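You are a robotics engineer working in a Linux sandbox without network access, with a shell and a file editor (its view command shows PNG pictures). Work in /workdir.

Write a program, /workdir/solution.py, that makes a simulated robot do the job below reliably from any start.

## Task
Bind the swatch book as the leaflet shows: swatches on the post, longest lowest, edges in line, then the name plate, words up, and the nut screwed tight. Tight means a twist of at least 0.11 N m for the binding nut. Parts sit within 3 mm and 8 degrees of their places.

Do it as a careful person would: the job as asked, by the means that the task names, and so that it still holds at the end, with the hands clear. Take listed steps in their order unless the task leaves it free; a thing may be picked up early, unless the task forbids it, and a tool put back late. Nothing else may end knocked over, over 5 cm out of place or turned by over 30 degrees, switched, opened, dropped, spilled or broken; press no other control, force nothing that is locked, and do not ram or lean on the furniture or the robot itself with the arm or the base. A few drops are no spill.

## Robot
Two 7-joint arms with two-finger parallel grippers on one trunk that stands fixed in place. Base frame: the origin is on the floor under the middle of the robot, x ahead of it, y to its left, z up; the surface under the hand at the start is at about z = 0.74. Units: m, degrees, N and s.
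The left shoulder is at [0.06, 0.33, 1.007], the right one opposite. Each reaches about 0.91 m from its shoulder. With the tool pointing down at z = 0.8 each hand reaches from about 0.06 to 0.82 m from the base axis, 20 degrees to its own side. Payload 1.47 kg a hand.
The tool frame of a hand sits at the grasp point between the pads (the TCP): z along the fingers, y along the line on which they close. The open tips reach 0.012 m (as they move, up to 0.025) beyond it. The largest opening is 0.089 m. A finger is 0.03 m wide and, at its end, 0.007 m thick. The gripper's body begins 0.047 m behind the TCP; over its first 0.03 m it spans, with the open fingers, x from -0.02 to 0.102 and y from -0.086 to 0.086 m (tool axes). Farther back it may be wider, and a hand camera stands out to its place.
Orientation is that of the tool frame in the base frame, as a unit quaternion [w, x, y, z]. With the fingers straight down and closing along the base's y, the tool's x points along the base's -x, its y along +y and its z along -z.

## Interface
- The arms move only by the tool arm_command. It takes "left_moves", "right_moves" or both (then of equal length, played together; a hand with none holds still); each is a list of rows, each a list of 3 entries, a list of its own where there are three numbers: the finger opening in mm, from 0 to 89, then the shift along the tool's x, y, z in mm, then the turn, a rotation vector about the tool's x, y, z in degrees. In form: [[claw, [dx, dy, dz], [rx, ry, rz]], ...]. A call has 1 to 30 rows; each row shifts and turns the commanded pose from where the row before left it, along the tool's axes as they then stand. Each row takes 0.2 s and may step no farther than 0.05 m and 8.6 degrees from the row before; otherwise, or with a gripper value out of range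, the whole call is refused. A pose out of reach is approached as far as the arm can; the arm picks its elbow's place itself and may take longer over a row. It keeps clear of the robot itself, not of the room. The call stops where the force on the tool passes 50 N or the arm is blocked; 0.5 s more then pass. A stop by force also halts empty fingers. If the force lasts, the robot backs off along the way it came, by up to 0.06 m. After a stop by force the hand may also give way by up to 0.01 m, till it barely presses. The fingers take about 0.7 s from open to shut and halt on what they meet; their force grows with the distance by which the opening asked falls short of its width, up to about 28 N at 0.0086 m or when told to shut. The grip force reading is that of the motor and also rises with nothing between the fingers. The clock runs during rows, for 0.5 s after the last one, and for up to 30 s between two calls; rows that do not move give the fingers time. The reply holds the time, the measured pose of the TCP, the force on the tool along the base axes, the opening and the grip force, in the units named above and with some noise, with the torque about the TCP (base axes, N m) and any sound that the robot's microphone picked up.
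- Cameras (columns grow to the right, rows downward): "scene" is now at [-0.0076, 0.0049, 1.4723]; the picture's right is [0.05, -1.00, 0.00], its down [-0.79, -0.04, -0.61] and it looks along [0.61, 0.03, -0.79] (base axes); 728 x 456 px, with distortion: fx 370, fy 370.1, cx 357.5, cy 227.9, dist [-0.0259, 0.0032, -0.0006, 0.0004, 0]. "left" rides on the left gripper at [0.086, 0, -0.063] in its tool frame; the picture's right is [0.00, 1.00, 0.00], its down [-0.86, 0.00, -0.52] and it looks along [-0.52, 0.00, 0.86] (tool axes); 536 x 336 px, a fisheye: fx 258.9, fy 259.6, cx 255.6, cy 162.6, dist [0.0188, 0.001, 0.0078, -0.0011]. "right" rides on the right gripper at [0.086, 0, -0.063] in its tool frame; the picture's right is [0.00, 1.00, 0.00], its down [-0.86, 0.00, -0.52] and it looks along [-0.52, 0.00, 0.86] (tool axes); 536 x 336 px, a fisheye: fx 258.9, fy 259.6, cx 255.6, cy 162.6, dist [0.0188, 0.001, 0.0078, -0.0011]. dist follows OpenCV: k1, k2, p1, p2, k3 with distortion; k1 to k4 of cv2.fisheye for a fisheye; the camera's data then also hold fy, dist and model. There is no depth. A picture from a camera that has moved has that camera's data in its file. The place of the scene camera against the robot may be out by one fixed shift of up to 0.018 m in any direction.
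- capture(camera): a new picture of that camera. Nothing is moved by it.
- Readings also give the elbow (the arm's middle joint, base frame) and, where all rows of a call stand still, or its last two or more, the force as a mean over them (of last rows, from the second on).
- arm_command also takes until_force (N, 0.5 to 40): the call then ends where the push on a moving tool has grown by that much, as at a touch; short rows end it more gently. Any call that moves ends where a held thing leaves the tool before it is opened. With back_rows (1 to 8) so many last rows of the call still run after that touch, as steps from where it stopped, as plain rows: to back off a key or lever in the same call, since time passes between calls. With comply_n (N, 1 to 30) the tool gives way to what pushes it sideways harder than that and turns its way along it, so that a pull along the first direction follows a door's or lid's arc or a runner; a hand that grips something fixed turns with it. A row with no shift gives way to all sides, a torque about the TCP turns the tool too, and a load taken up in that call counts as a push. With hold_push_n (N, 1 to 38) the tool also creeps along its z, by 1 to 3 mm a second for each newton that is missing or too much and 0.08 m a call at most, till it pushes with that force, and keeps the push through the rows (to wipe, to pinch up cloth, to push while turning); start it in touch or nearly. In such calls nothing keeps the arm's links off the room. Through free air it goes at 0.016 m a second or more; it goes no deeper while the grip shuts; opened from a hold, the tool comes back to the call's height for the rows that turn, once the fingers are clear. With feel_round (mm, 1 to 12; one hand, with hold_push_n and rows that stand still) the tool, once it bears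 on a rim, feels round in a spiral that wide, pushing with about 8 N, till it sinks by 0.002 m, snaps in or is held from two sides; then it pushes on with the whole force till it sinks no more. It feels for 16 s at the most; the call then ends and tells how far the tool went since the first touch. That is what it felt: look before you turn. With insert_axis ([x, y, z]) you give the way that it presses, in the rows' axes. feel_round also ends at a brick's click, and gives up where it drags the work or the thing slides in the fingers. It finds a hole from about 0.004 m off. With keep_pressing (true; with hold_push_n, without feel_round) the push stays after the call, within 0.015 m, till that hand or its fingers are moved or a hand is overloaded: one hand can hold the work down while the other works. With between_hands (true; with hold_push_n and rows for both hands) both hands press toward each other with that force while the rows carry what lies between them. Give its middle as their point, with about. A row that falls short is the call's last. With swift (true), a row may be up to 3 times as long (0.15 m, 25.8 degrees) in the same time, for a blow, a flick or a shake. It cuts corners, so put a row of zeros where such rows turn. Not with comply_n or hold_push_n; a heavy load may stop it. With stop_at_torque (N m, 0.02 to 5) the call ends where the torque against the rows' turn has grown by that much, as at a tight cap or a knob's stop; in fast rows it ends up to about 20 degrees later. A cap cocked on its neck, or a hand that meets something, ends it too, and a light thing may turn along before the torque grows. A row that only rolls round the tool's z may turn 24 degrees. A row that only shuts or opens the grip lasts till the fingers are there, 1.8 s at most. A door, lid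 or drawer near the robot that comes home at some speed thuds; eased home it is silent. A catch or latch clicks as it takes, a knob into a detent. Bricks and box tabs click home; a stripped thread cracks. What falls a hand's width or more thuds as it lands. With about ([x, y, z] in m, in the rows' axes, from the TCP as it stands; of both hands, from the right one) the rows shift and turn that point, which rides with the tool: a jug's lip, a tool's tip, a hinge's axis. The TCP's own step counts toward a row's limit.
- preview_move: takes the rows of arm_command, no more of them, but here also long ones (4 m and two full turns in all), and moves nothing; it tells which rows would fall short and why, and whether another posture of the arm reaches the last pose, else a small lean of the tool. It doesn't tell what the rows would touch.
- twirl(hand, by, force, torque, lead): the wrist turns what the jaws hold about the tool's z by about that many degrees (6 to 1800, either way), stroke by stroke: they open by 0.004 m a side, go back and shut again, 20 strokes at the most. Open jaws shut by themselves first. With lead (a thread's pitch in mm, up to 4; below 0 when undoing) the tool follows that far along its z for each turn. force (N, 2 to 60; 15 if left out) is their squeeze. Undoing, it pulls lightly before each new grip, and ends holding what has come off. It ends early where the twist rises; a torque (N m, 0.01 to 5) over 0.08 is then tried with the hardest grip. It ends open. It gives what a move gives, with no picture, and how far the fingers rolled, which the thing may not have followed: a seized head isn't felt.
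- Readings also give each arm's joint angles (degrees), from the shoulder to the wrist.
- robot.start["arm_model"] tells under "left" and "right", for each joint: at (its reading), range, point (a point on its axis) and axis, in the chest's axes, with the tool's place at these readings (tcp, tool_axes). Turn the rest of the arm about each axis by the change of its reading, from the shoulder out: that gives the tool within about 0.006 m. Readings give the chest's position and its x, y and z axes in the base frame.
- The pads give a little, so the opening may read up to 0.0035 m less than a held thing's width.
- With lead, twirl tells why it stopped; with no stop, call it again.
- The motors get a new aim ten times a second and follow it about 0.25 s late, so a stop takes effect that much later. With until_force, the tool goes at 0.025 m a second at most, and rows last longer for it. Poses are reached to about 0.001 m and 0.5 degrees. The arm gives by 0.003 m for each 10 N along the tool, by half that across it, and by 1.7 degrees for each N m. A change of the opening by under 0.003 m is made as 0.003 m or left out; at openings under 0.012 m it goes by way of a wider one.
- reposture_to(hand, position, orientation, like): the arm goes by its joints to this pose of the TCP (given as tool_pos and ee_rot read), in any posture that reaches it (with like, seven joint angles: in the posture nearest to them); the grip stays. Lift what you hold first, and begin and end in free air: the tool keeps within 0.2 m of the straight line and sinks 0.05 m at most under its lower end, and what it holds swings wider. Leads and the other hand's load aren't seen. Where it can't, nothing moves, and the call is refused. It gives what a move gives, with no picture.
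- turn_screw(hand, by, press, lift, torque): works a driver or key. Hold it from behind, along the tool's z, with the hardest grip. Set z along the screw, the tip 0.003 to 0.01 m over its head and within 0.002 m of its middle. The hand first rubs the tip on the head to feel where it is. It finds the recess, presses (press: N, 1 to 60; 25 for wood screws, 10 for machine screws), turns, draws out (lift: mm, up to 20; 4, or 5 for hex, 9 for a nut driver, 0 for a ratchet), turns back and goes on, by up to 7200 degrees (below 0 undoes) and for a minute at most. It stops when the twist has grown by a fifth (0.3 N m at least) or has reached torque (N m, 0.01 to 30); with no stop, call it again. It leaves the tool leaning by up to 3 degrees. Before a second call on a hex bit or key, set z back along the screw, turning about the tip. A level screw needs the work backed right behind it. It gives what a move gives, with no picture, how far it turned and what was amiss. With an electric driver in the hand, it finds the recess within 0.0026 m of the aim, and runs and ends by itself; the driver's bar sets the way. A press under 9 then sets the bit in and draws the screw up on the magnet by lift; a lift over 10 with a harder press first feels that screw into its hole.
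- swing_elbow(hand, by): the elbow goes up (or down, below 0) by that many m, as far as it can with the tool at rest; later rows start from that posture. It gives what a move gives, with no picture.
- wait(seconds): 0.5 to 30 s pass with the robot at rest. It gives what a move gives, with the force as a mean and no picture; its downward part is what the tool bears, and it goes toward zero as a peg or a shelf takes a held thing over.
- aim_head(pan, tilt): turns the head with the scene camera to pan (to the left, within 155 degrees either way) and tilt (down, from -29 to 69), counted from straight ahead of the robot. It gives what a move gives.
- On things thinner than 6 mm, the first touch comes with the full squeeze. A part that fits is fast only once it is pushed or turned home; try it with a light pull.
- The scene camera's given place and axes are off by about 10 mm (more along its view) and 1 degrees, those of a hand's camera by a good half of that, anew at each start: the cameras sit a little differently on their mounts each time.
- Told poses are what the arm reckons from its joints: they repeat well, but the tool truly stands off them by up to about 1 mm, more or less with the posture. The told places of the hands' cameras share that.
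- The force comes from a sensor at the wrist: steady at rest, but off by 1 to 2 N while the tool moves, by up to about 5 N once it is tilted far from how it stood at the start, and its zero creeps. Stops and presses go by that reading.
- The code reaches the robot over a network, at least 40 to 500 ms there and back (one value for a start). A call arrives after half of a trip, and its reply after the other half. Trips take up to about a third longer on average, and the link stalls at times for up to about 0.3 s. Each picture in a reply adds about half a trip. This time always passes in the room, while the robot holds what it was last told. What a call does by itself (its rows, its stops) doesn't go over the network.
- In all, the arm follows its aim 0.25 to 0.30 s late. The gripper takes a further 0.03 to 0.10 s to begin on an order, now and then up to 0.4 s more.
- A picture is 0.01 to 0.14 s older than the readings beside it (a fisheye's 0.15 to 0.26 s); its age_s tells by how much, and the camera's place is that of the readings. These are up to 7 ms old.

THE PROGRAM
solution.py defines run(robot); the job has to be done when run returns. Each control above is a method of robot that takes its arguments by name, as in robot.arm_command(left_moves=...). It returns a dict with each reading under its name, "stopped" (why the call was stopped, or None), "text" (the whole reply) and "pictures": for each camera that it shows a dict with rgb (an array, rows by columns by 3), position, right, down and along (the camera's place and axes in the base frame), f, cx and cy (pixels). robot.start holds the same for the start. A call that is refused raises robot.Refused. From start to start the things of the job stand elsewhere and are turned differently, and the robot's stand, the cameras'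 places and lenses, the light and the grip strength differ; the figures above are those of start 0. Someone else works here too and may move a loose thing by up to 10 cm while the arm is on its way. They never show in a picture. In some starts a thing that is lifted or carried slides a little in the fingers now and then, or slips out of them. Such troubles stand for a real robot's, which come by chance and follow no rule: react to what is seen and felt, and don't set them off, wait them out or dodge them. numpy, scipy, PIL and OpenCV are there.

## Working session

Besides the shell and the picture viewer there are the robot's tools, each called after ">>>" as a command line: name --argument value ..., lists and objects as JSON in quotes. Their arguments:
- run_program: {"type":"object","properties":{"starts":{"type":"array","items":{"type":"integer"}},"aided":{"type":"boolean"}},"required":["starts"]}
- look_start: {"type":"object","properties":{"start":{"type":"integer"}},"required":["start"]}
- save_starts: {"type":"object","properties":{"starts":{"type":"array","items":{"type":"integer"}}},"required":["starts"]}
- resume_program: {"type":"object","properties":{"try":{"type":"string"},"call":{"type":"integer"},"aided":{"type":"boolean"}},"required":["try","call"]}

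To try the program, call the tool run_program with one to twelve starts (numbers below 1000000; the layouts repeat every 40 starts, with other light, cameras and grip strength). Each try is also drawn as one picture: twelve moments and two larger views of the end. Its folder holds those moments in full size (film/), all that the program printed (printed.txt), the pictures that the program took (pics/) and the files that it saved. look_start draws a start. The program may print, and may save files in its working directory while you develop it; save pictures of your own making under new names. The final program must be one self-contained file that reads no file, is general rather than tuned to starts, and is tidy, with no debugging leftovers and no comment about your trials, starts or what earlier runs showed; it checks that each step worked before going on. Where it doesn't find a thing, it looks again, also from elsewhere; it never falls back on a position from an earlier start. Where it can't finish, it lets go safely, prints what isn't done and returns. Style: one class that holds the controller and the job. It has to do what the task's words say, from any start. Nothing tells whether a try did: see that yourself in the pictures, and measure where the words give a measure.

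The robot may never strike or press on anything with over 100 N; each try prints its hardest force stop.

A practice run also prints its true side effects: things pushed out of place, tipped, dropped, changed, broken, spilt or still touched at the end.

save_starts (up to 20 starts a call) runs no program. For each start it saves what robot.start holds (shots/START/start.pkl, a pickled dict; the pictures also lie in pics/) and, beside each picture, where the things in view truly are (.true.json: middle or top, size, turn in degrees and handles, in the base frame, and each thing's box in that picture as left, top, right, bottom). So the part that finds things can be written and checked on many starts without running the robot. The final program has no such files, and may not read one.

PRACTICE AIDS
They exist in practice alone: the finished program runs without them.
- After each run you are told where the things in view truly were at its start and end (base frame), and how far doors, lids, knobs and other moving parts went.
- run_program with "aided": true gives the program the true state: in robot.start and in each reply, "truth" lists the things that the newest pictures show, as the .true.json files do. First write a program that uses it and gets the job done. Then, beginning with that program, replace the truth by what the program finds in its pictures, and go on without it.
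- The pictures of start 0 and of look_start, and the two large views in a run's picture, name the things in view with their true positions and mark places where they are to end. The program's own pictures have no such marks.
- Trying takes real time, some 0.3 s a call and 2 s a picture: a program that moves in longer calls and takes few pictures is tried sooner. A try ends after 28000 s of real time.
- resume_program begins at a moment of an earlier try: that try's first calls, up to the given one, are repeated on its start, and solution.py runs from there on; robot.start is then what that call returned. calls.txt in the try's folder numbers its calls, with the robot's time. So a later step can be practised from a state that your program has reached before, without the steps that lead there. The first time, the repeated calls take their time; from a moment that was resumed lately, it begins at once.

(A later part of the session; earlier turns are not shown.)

View /workdir/v/all228.png

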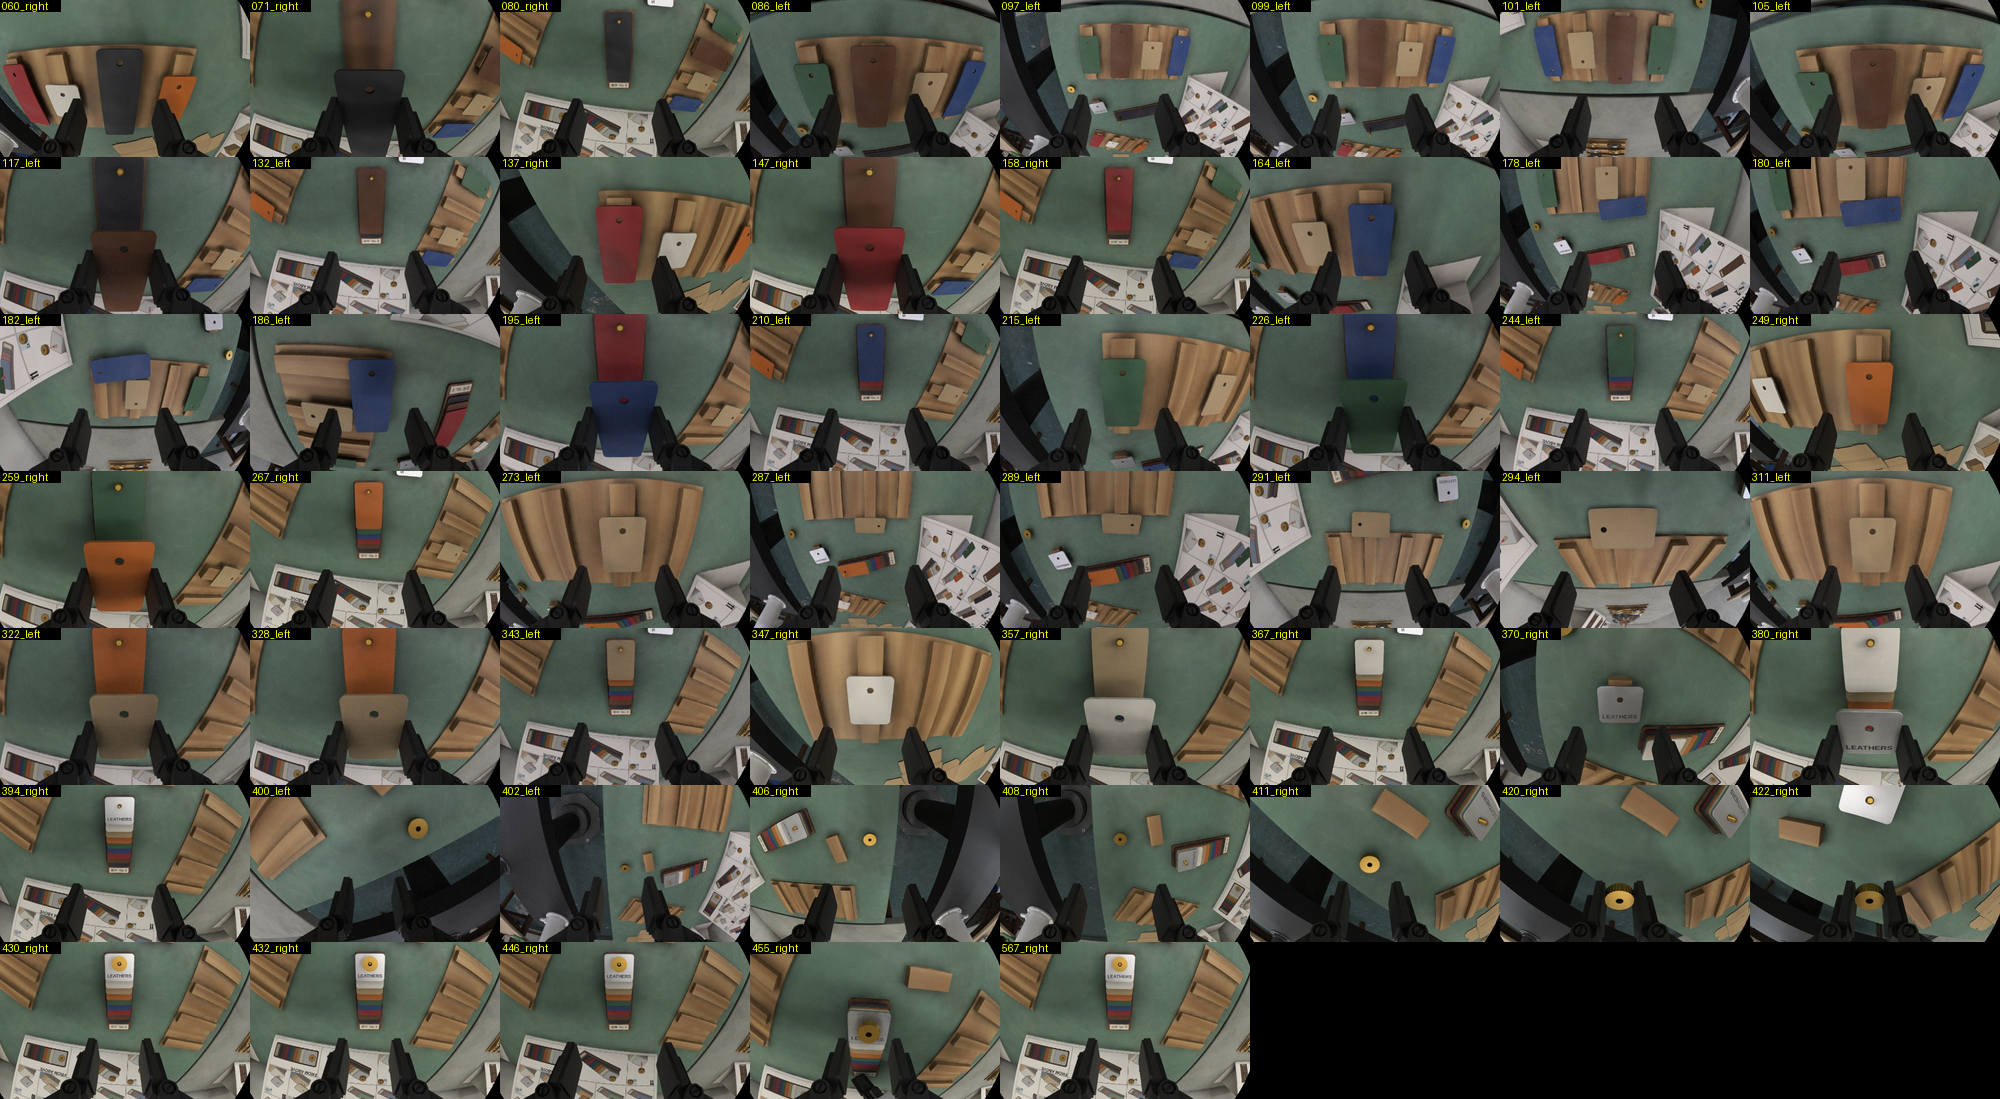

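View /workdir/v/all232.png

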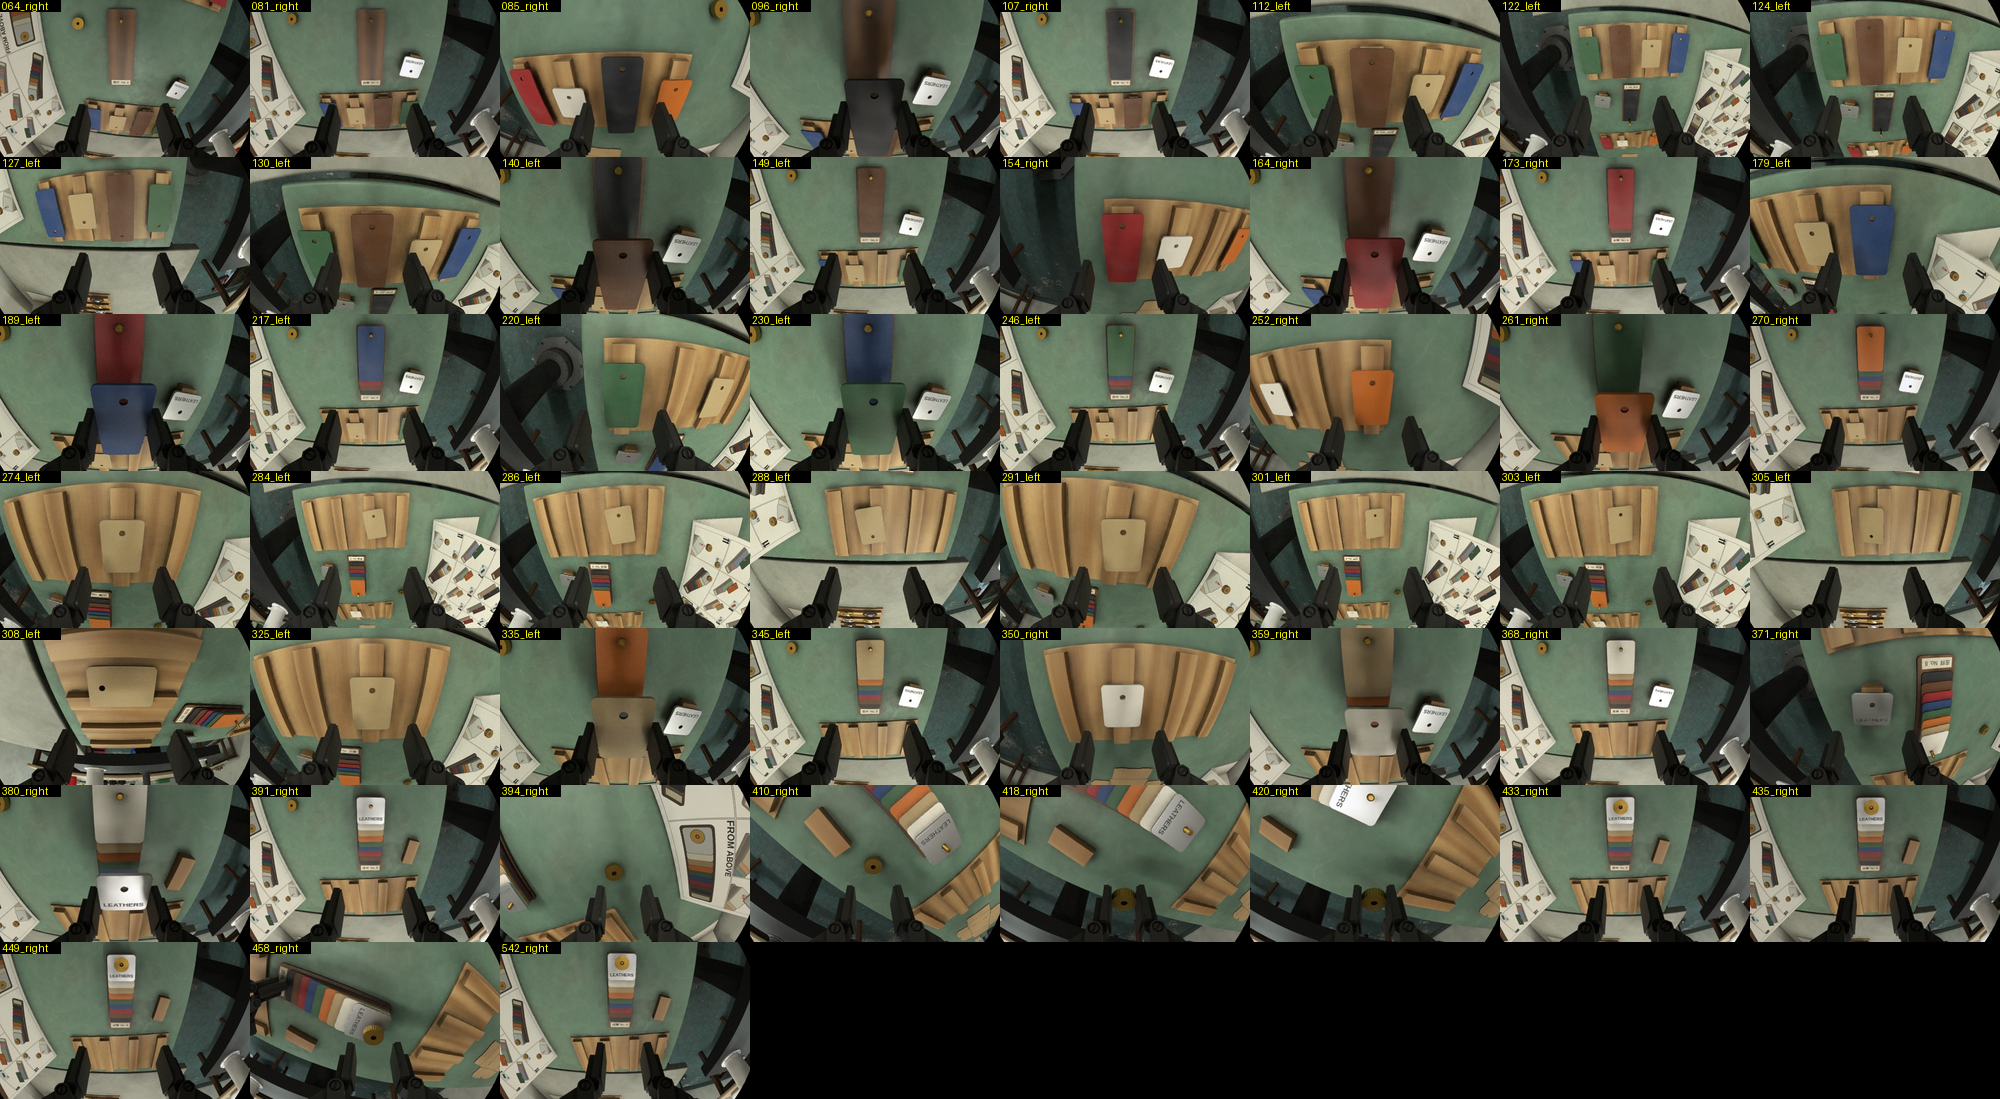

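View /workdir/v/all233.png

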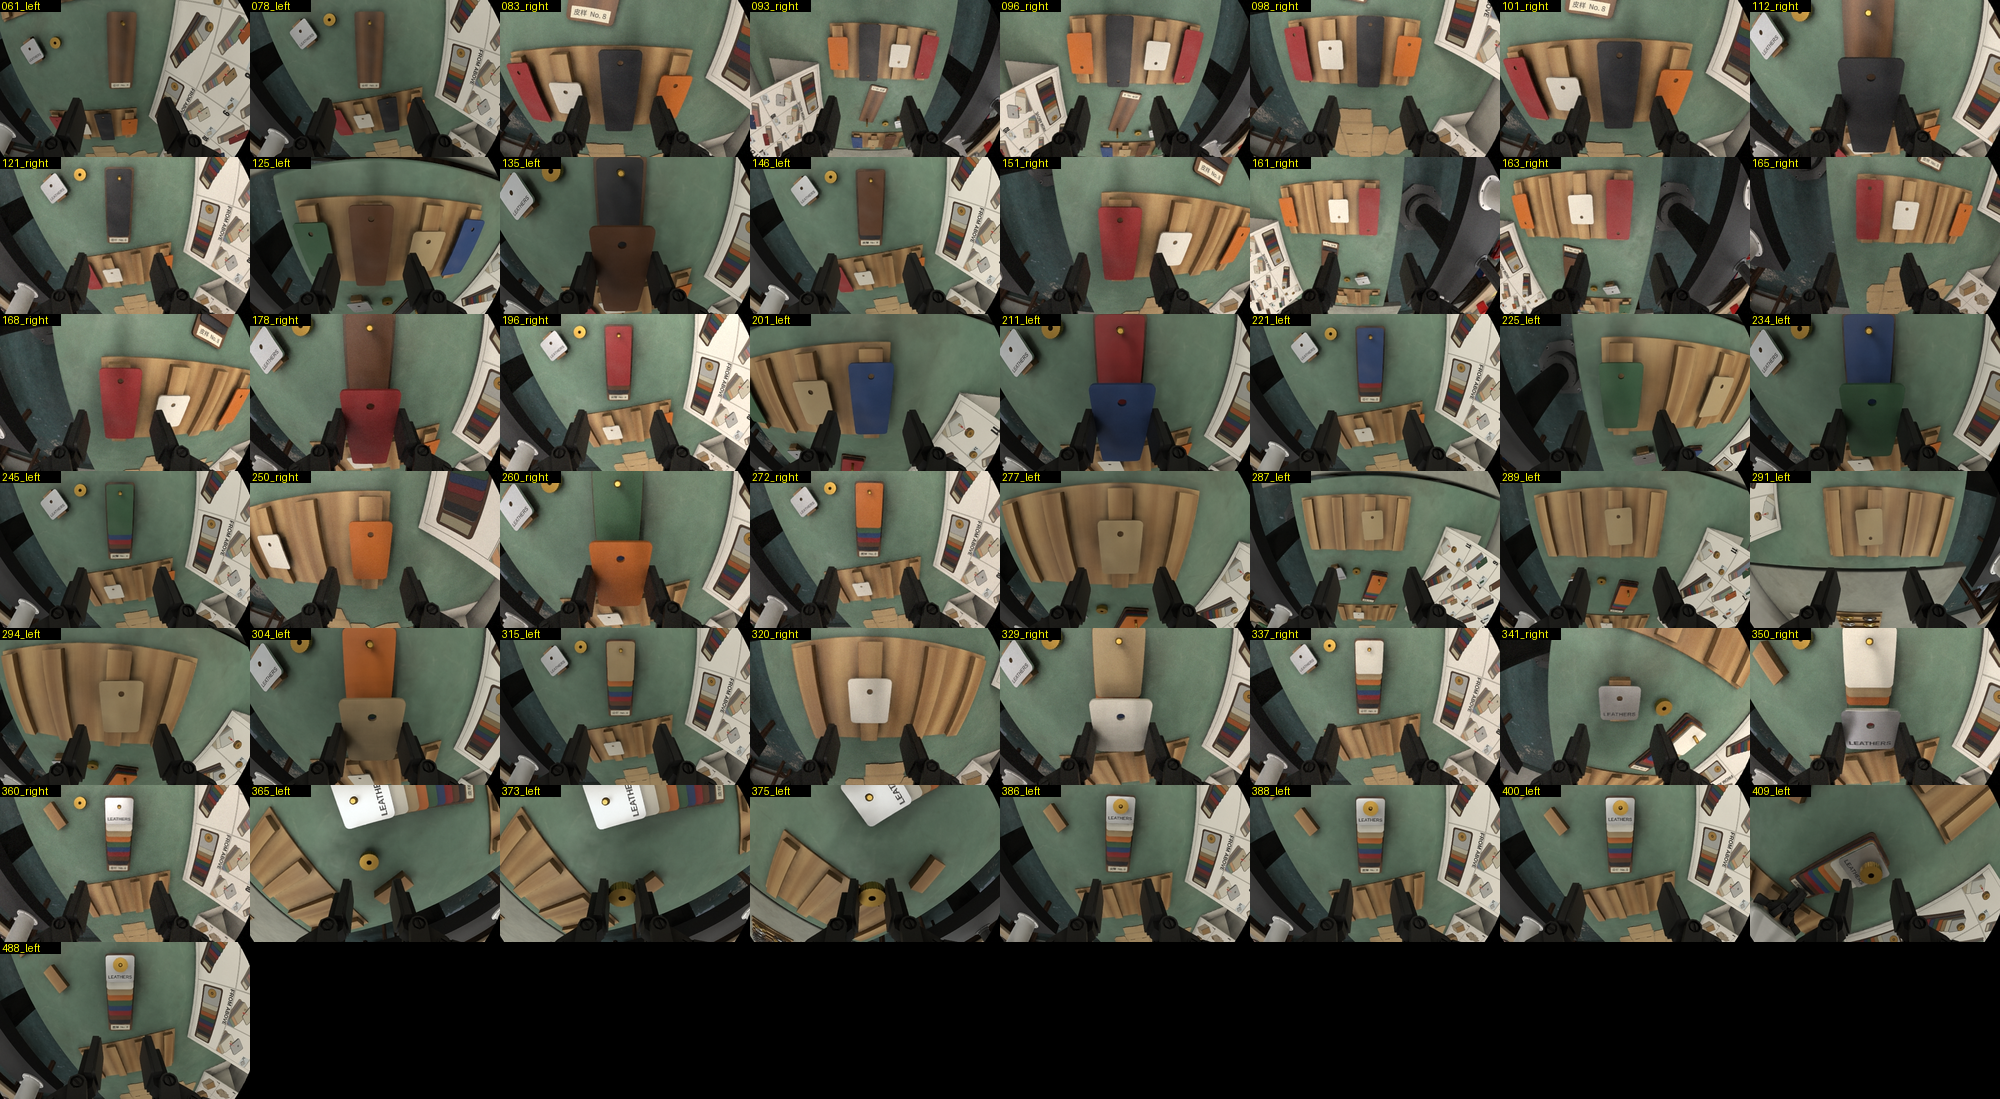

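View /workdir/v/all229.png

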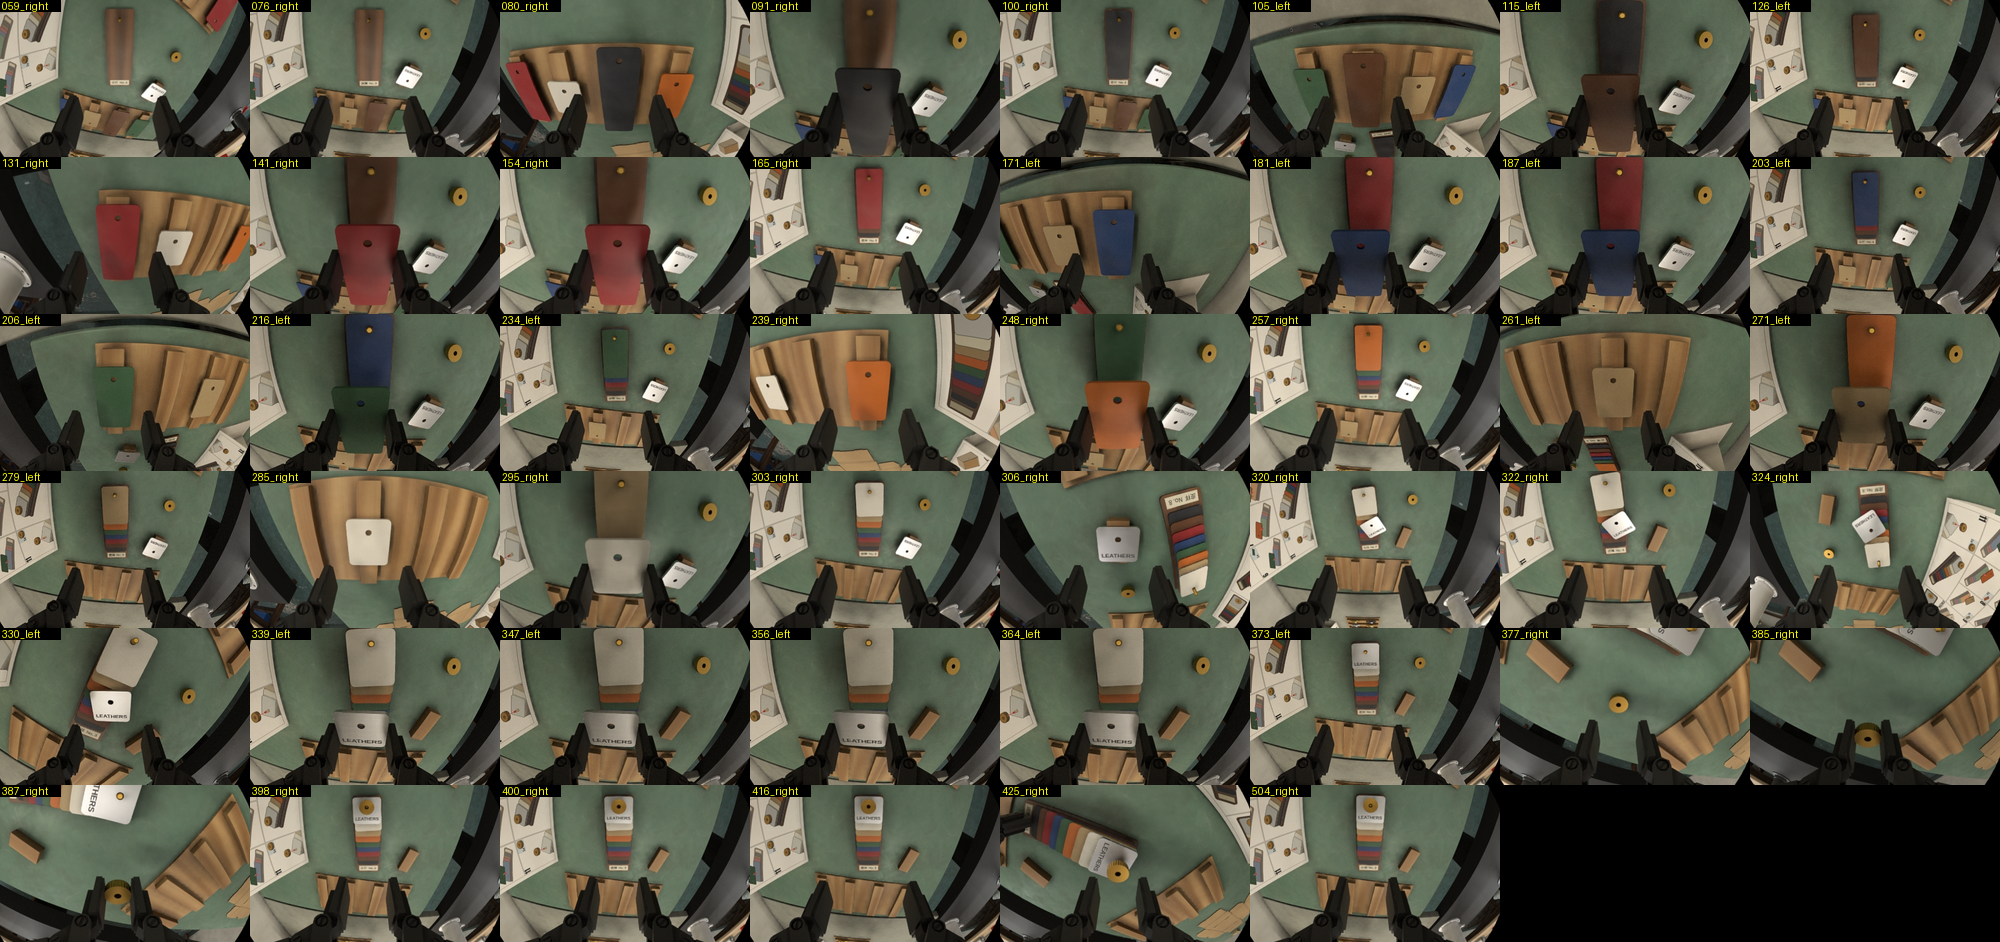

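View /workdir/v/all231.png

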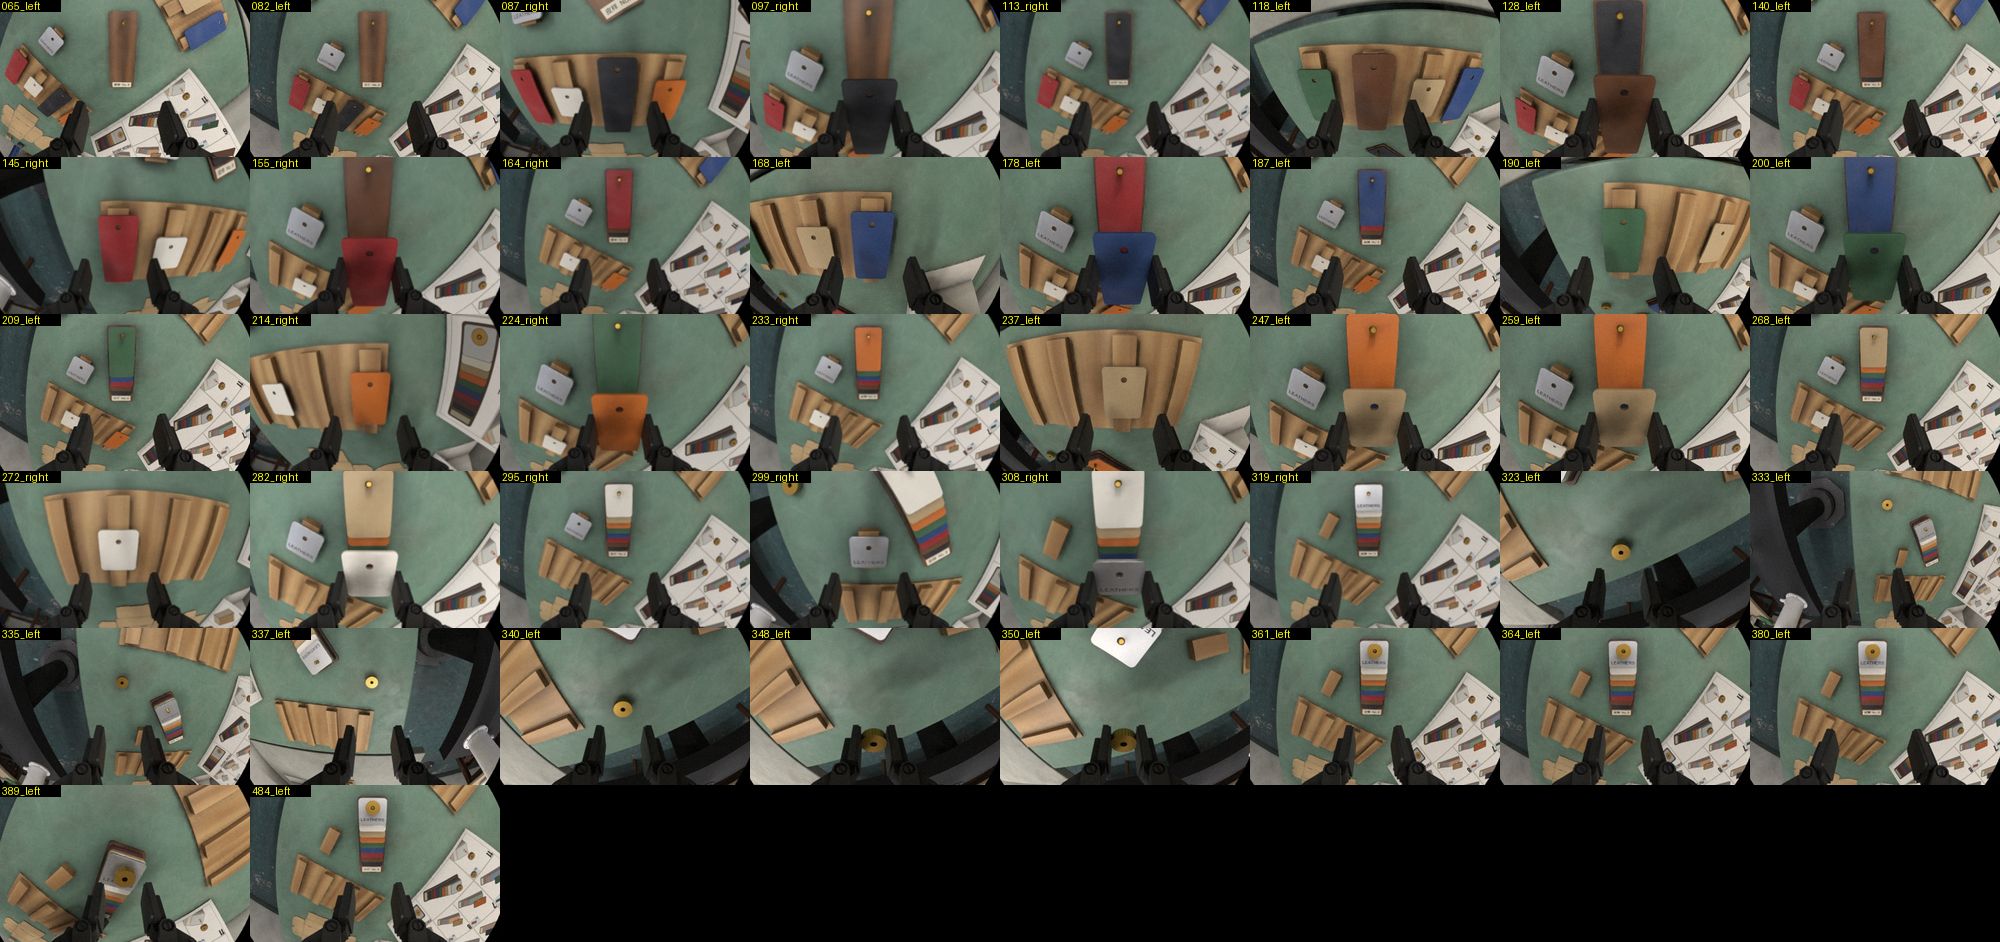

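View /workdir/v/all236.png

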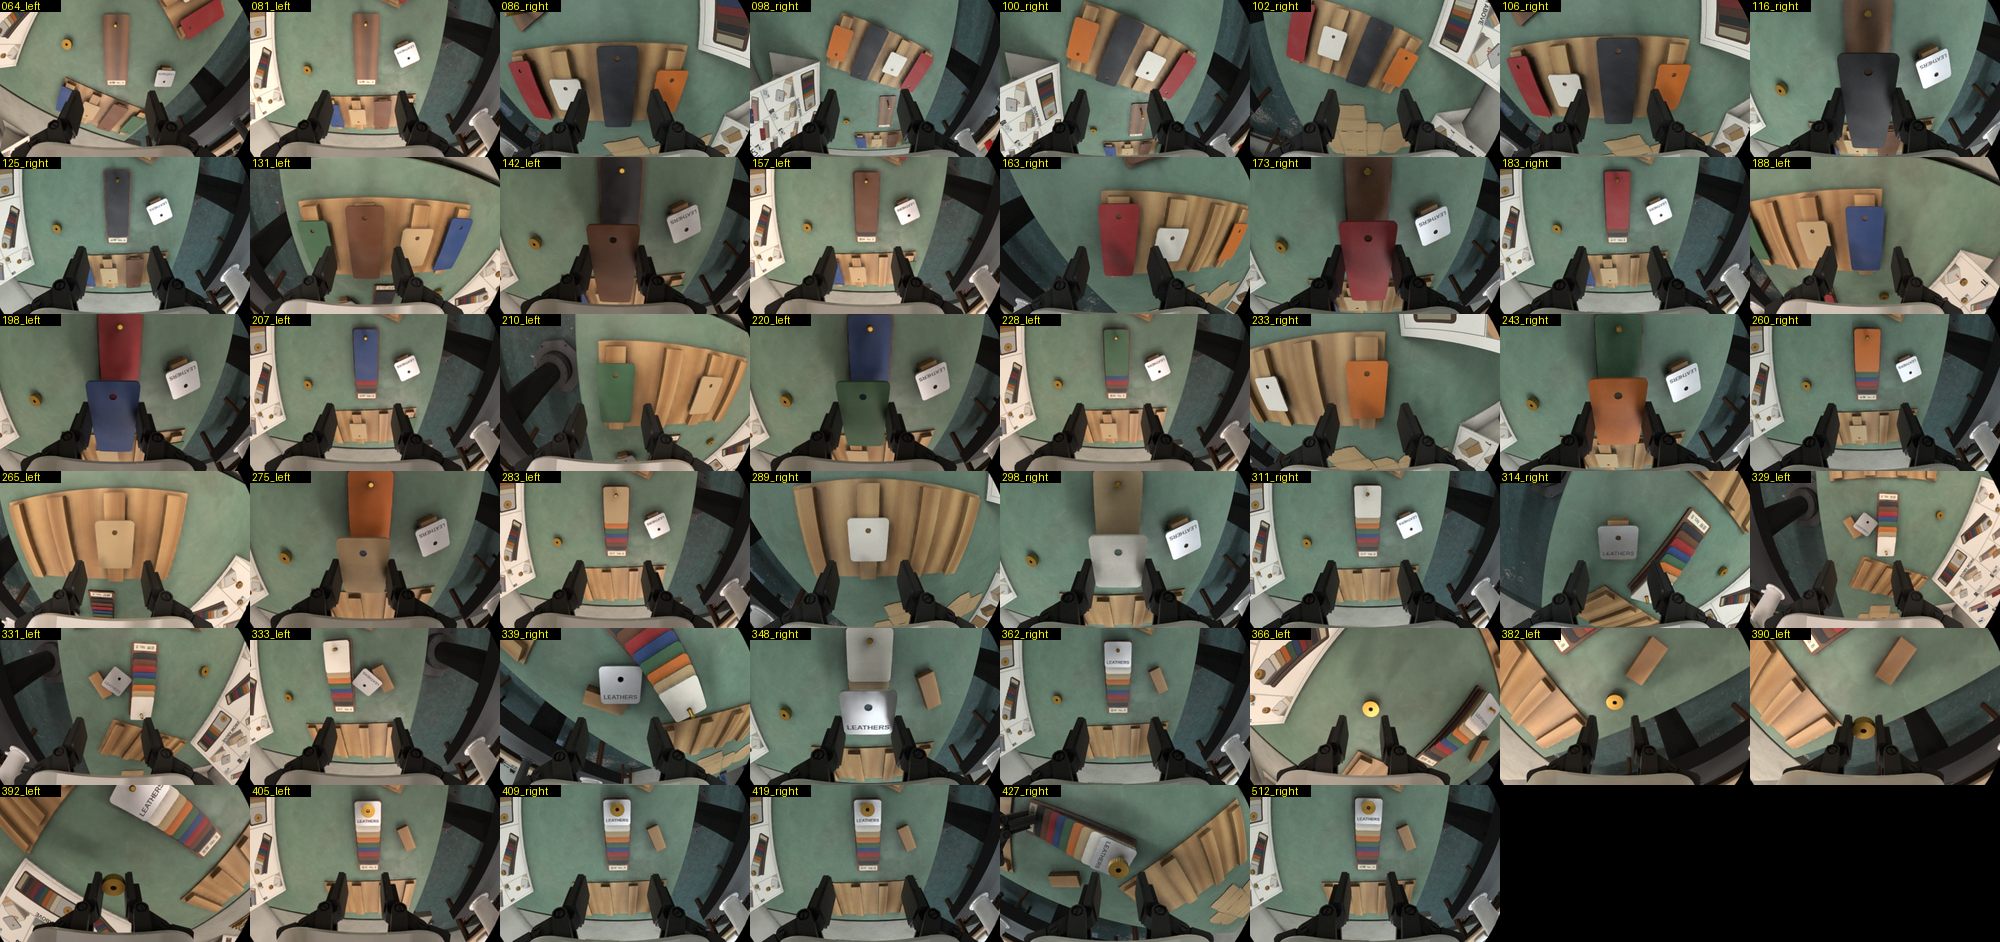

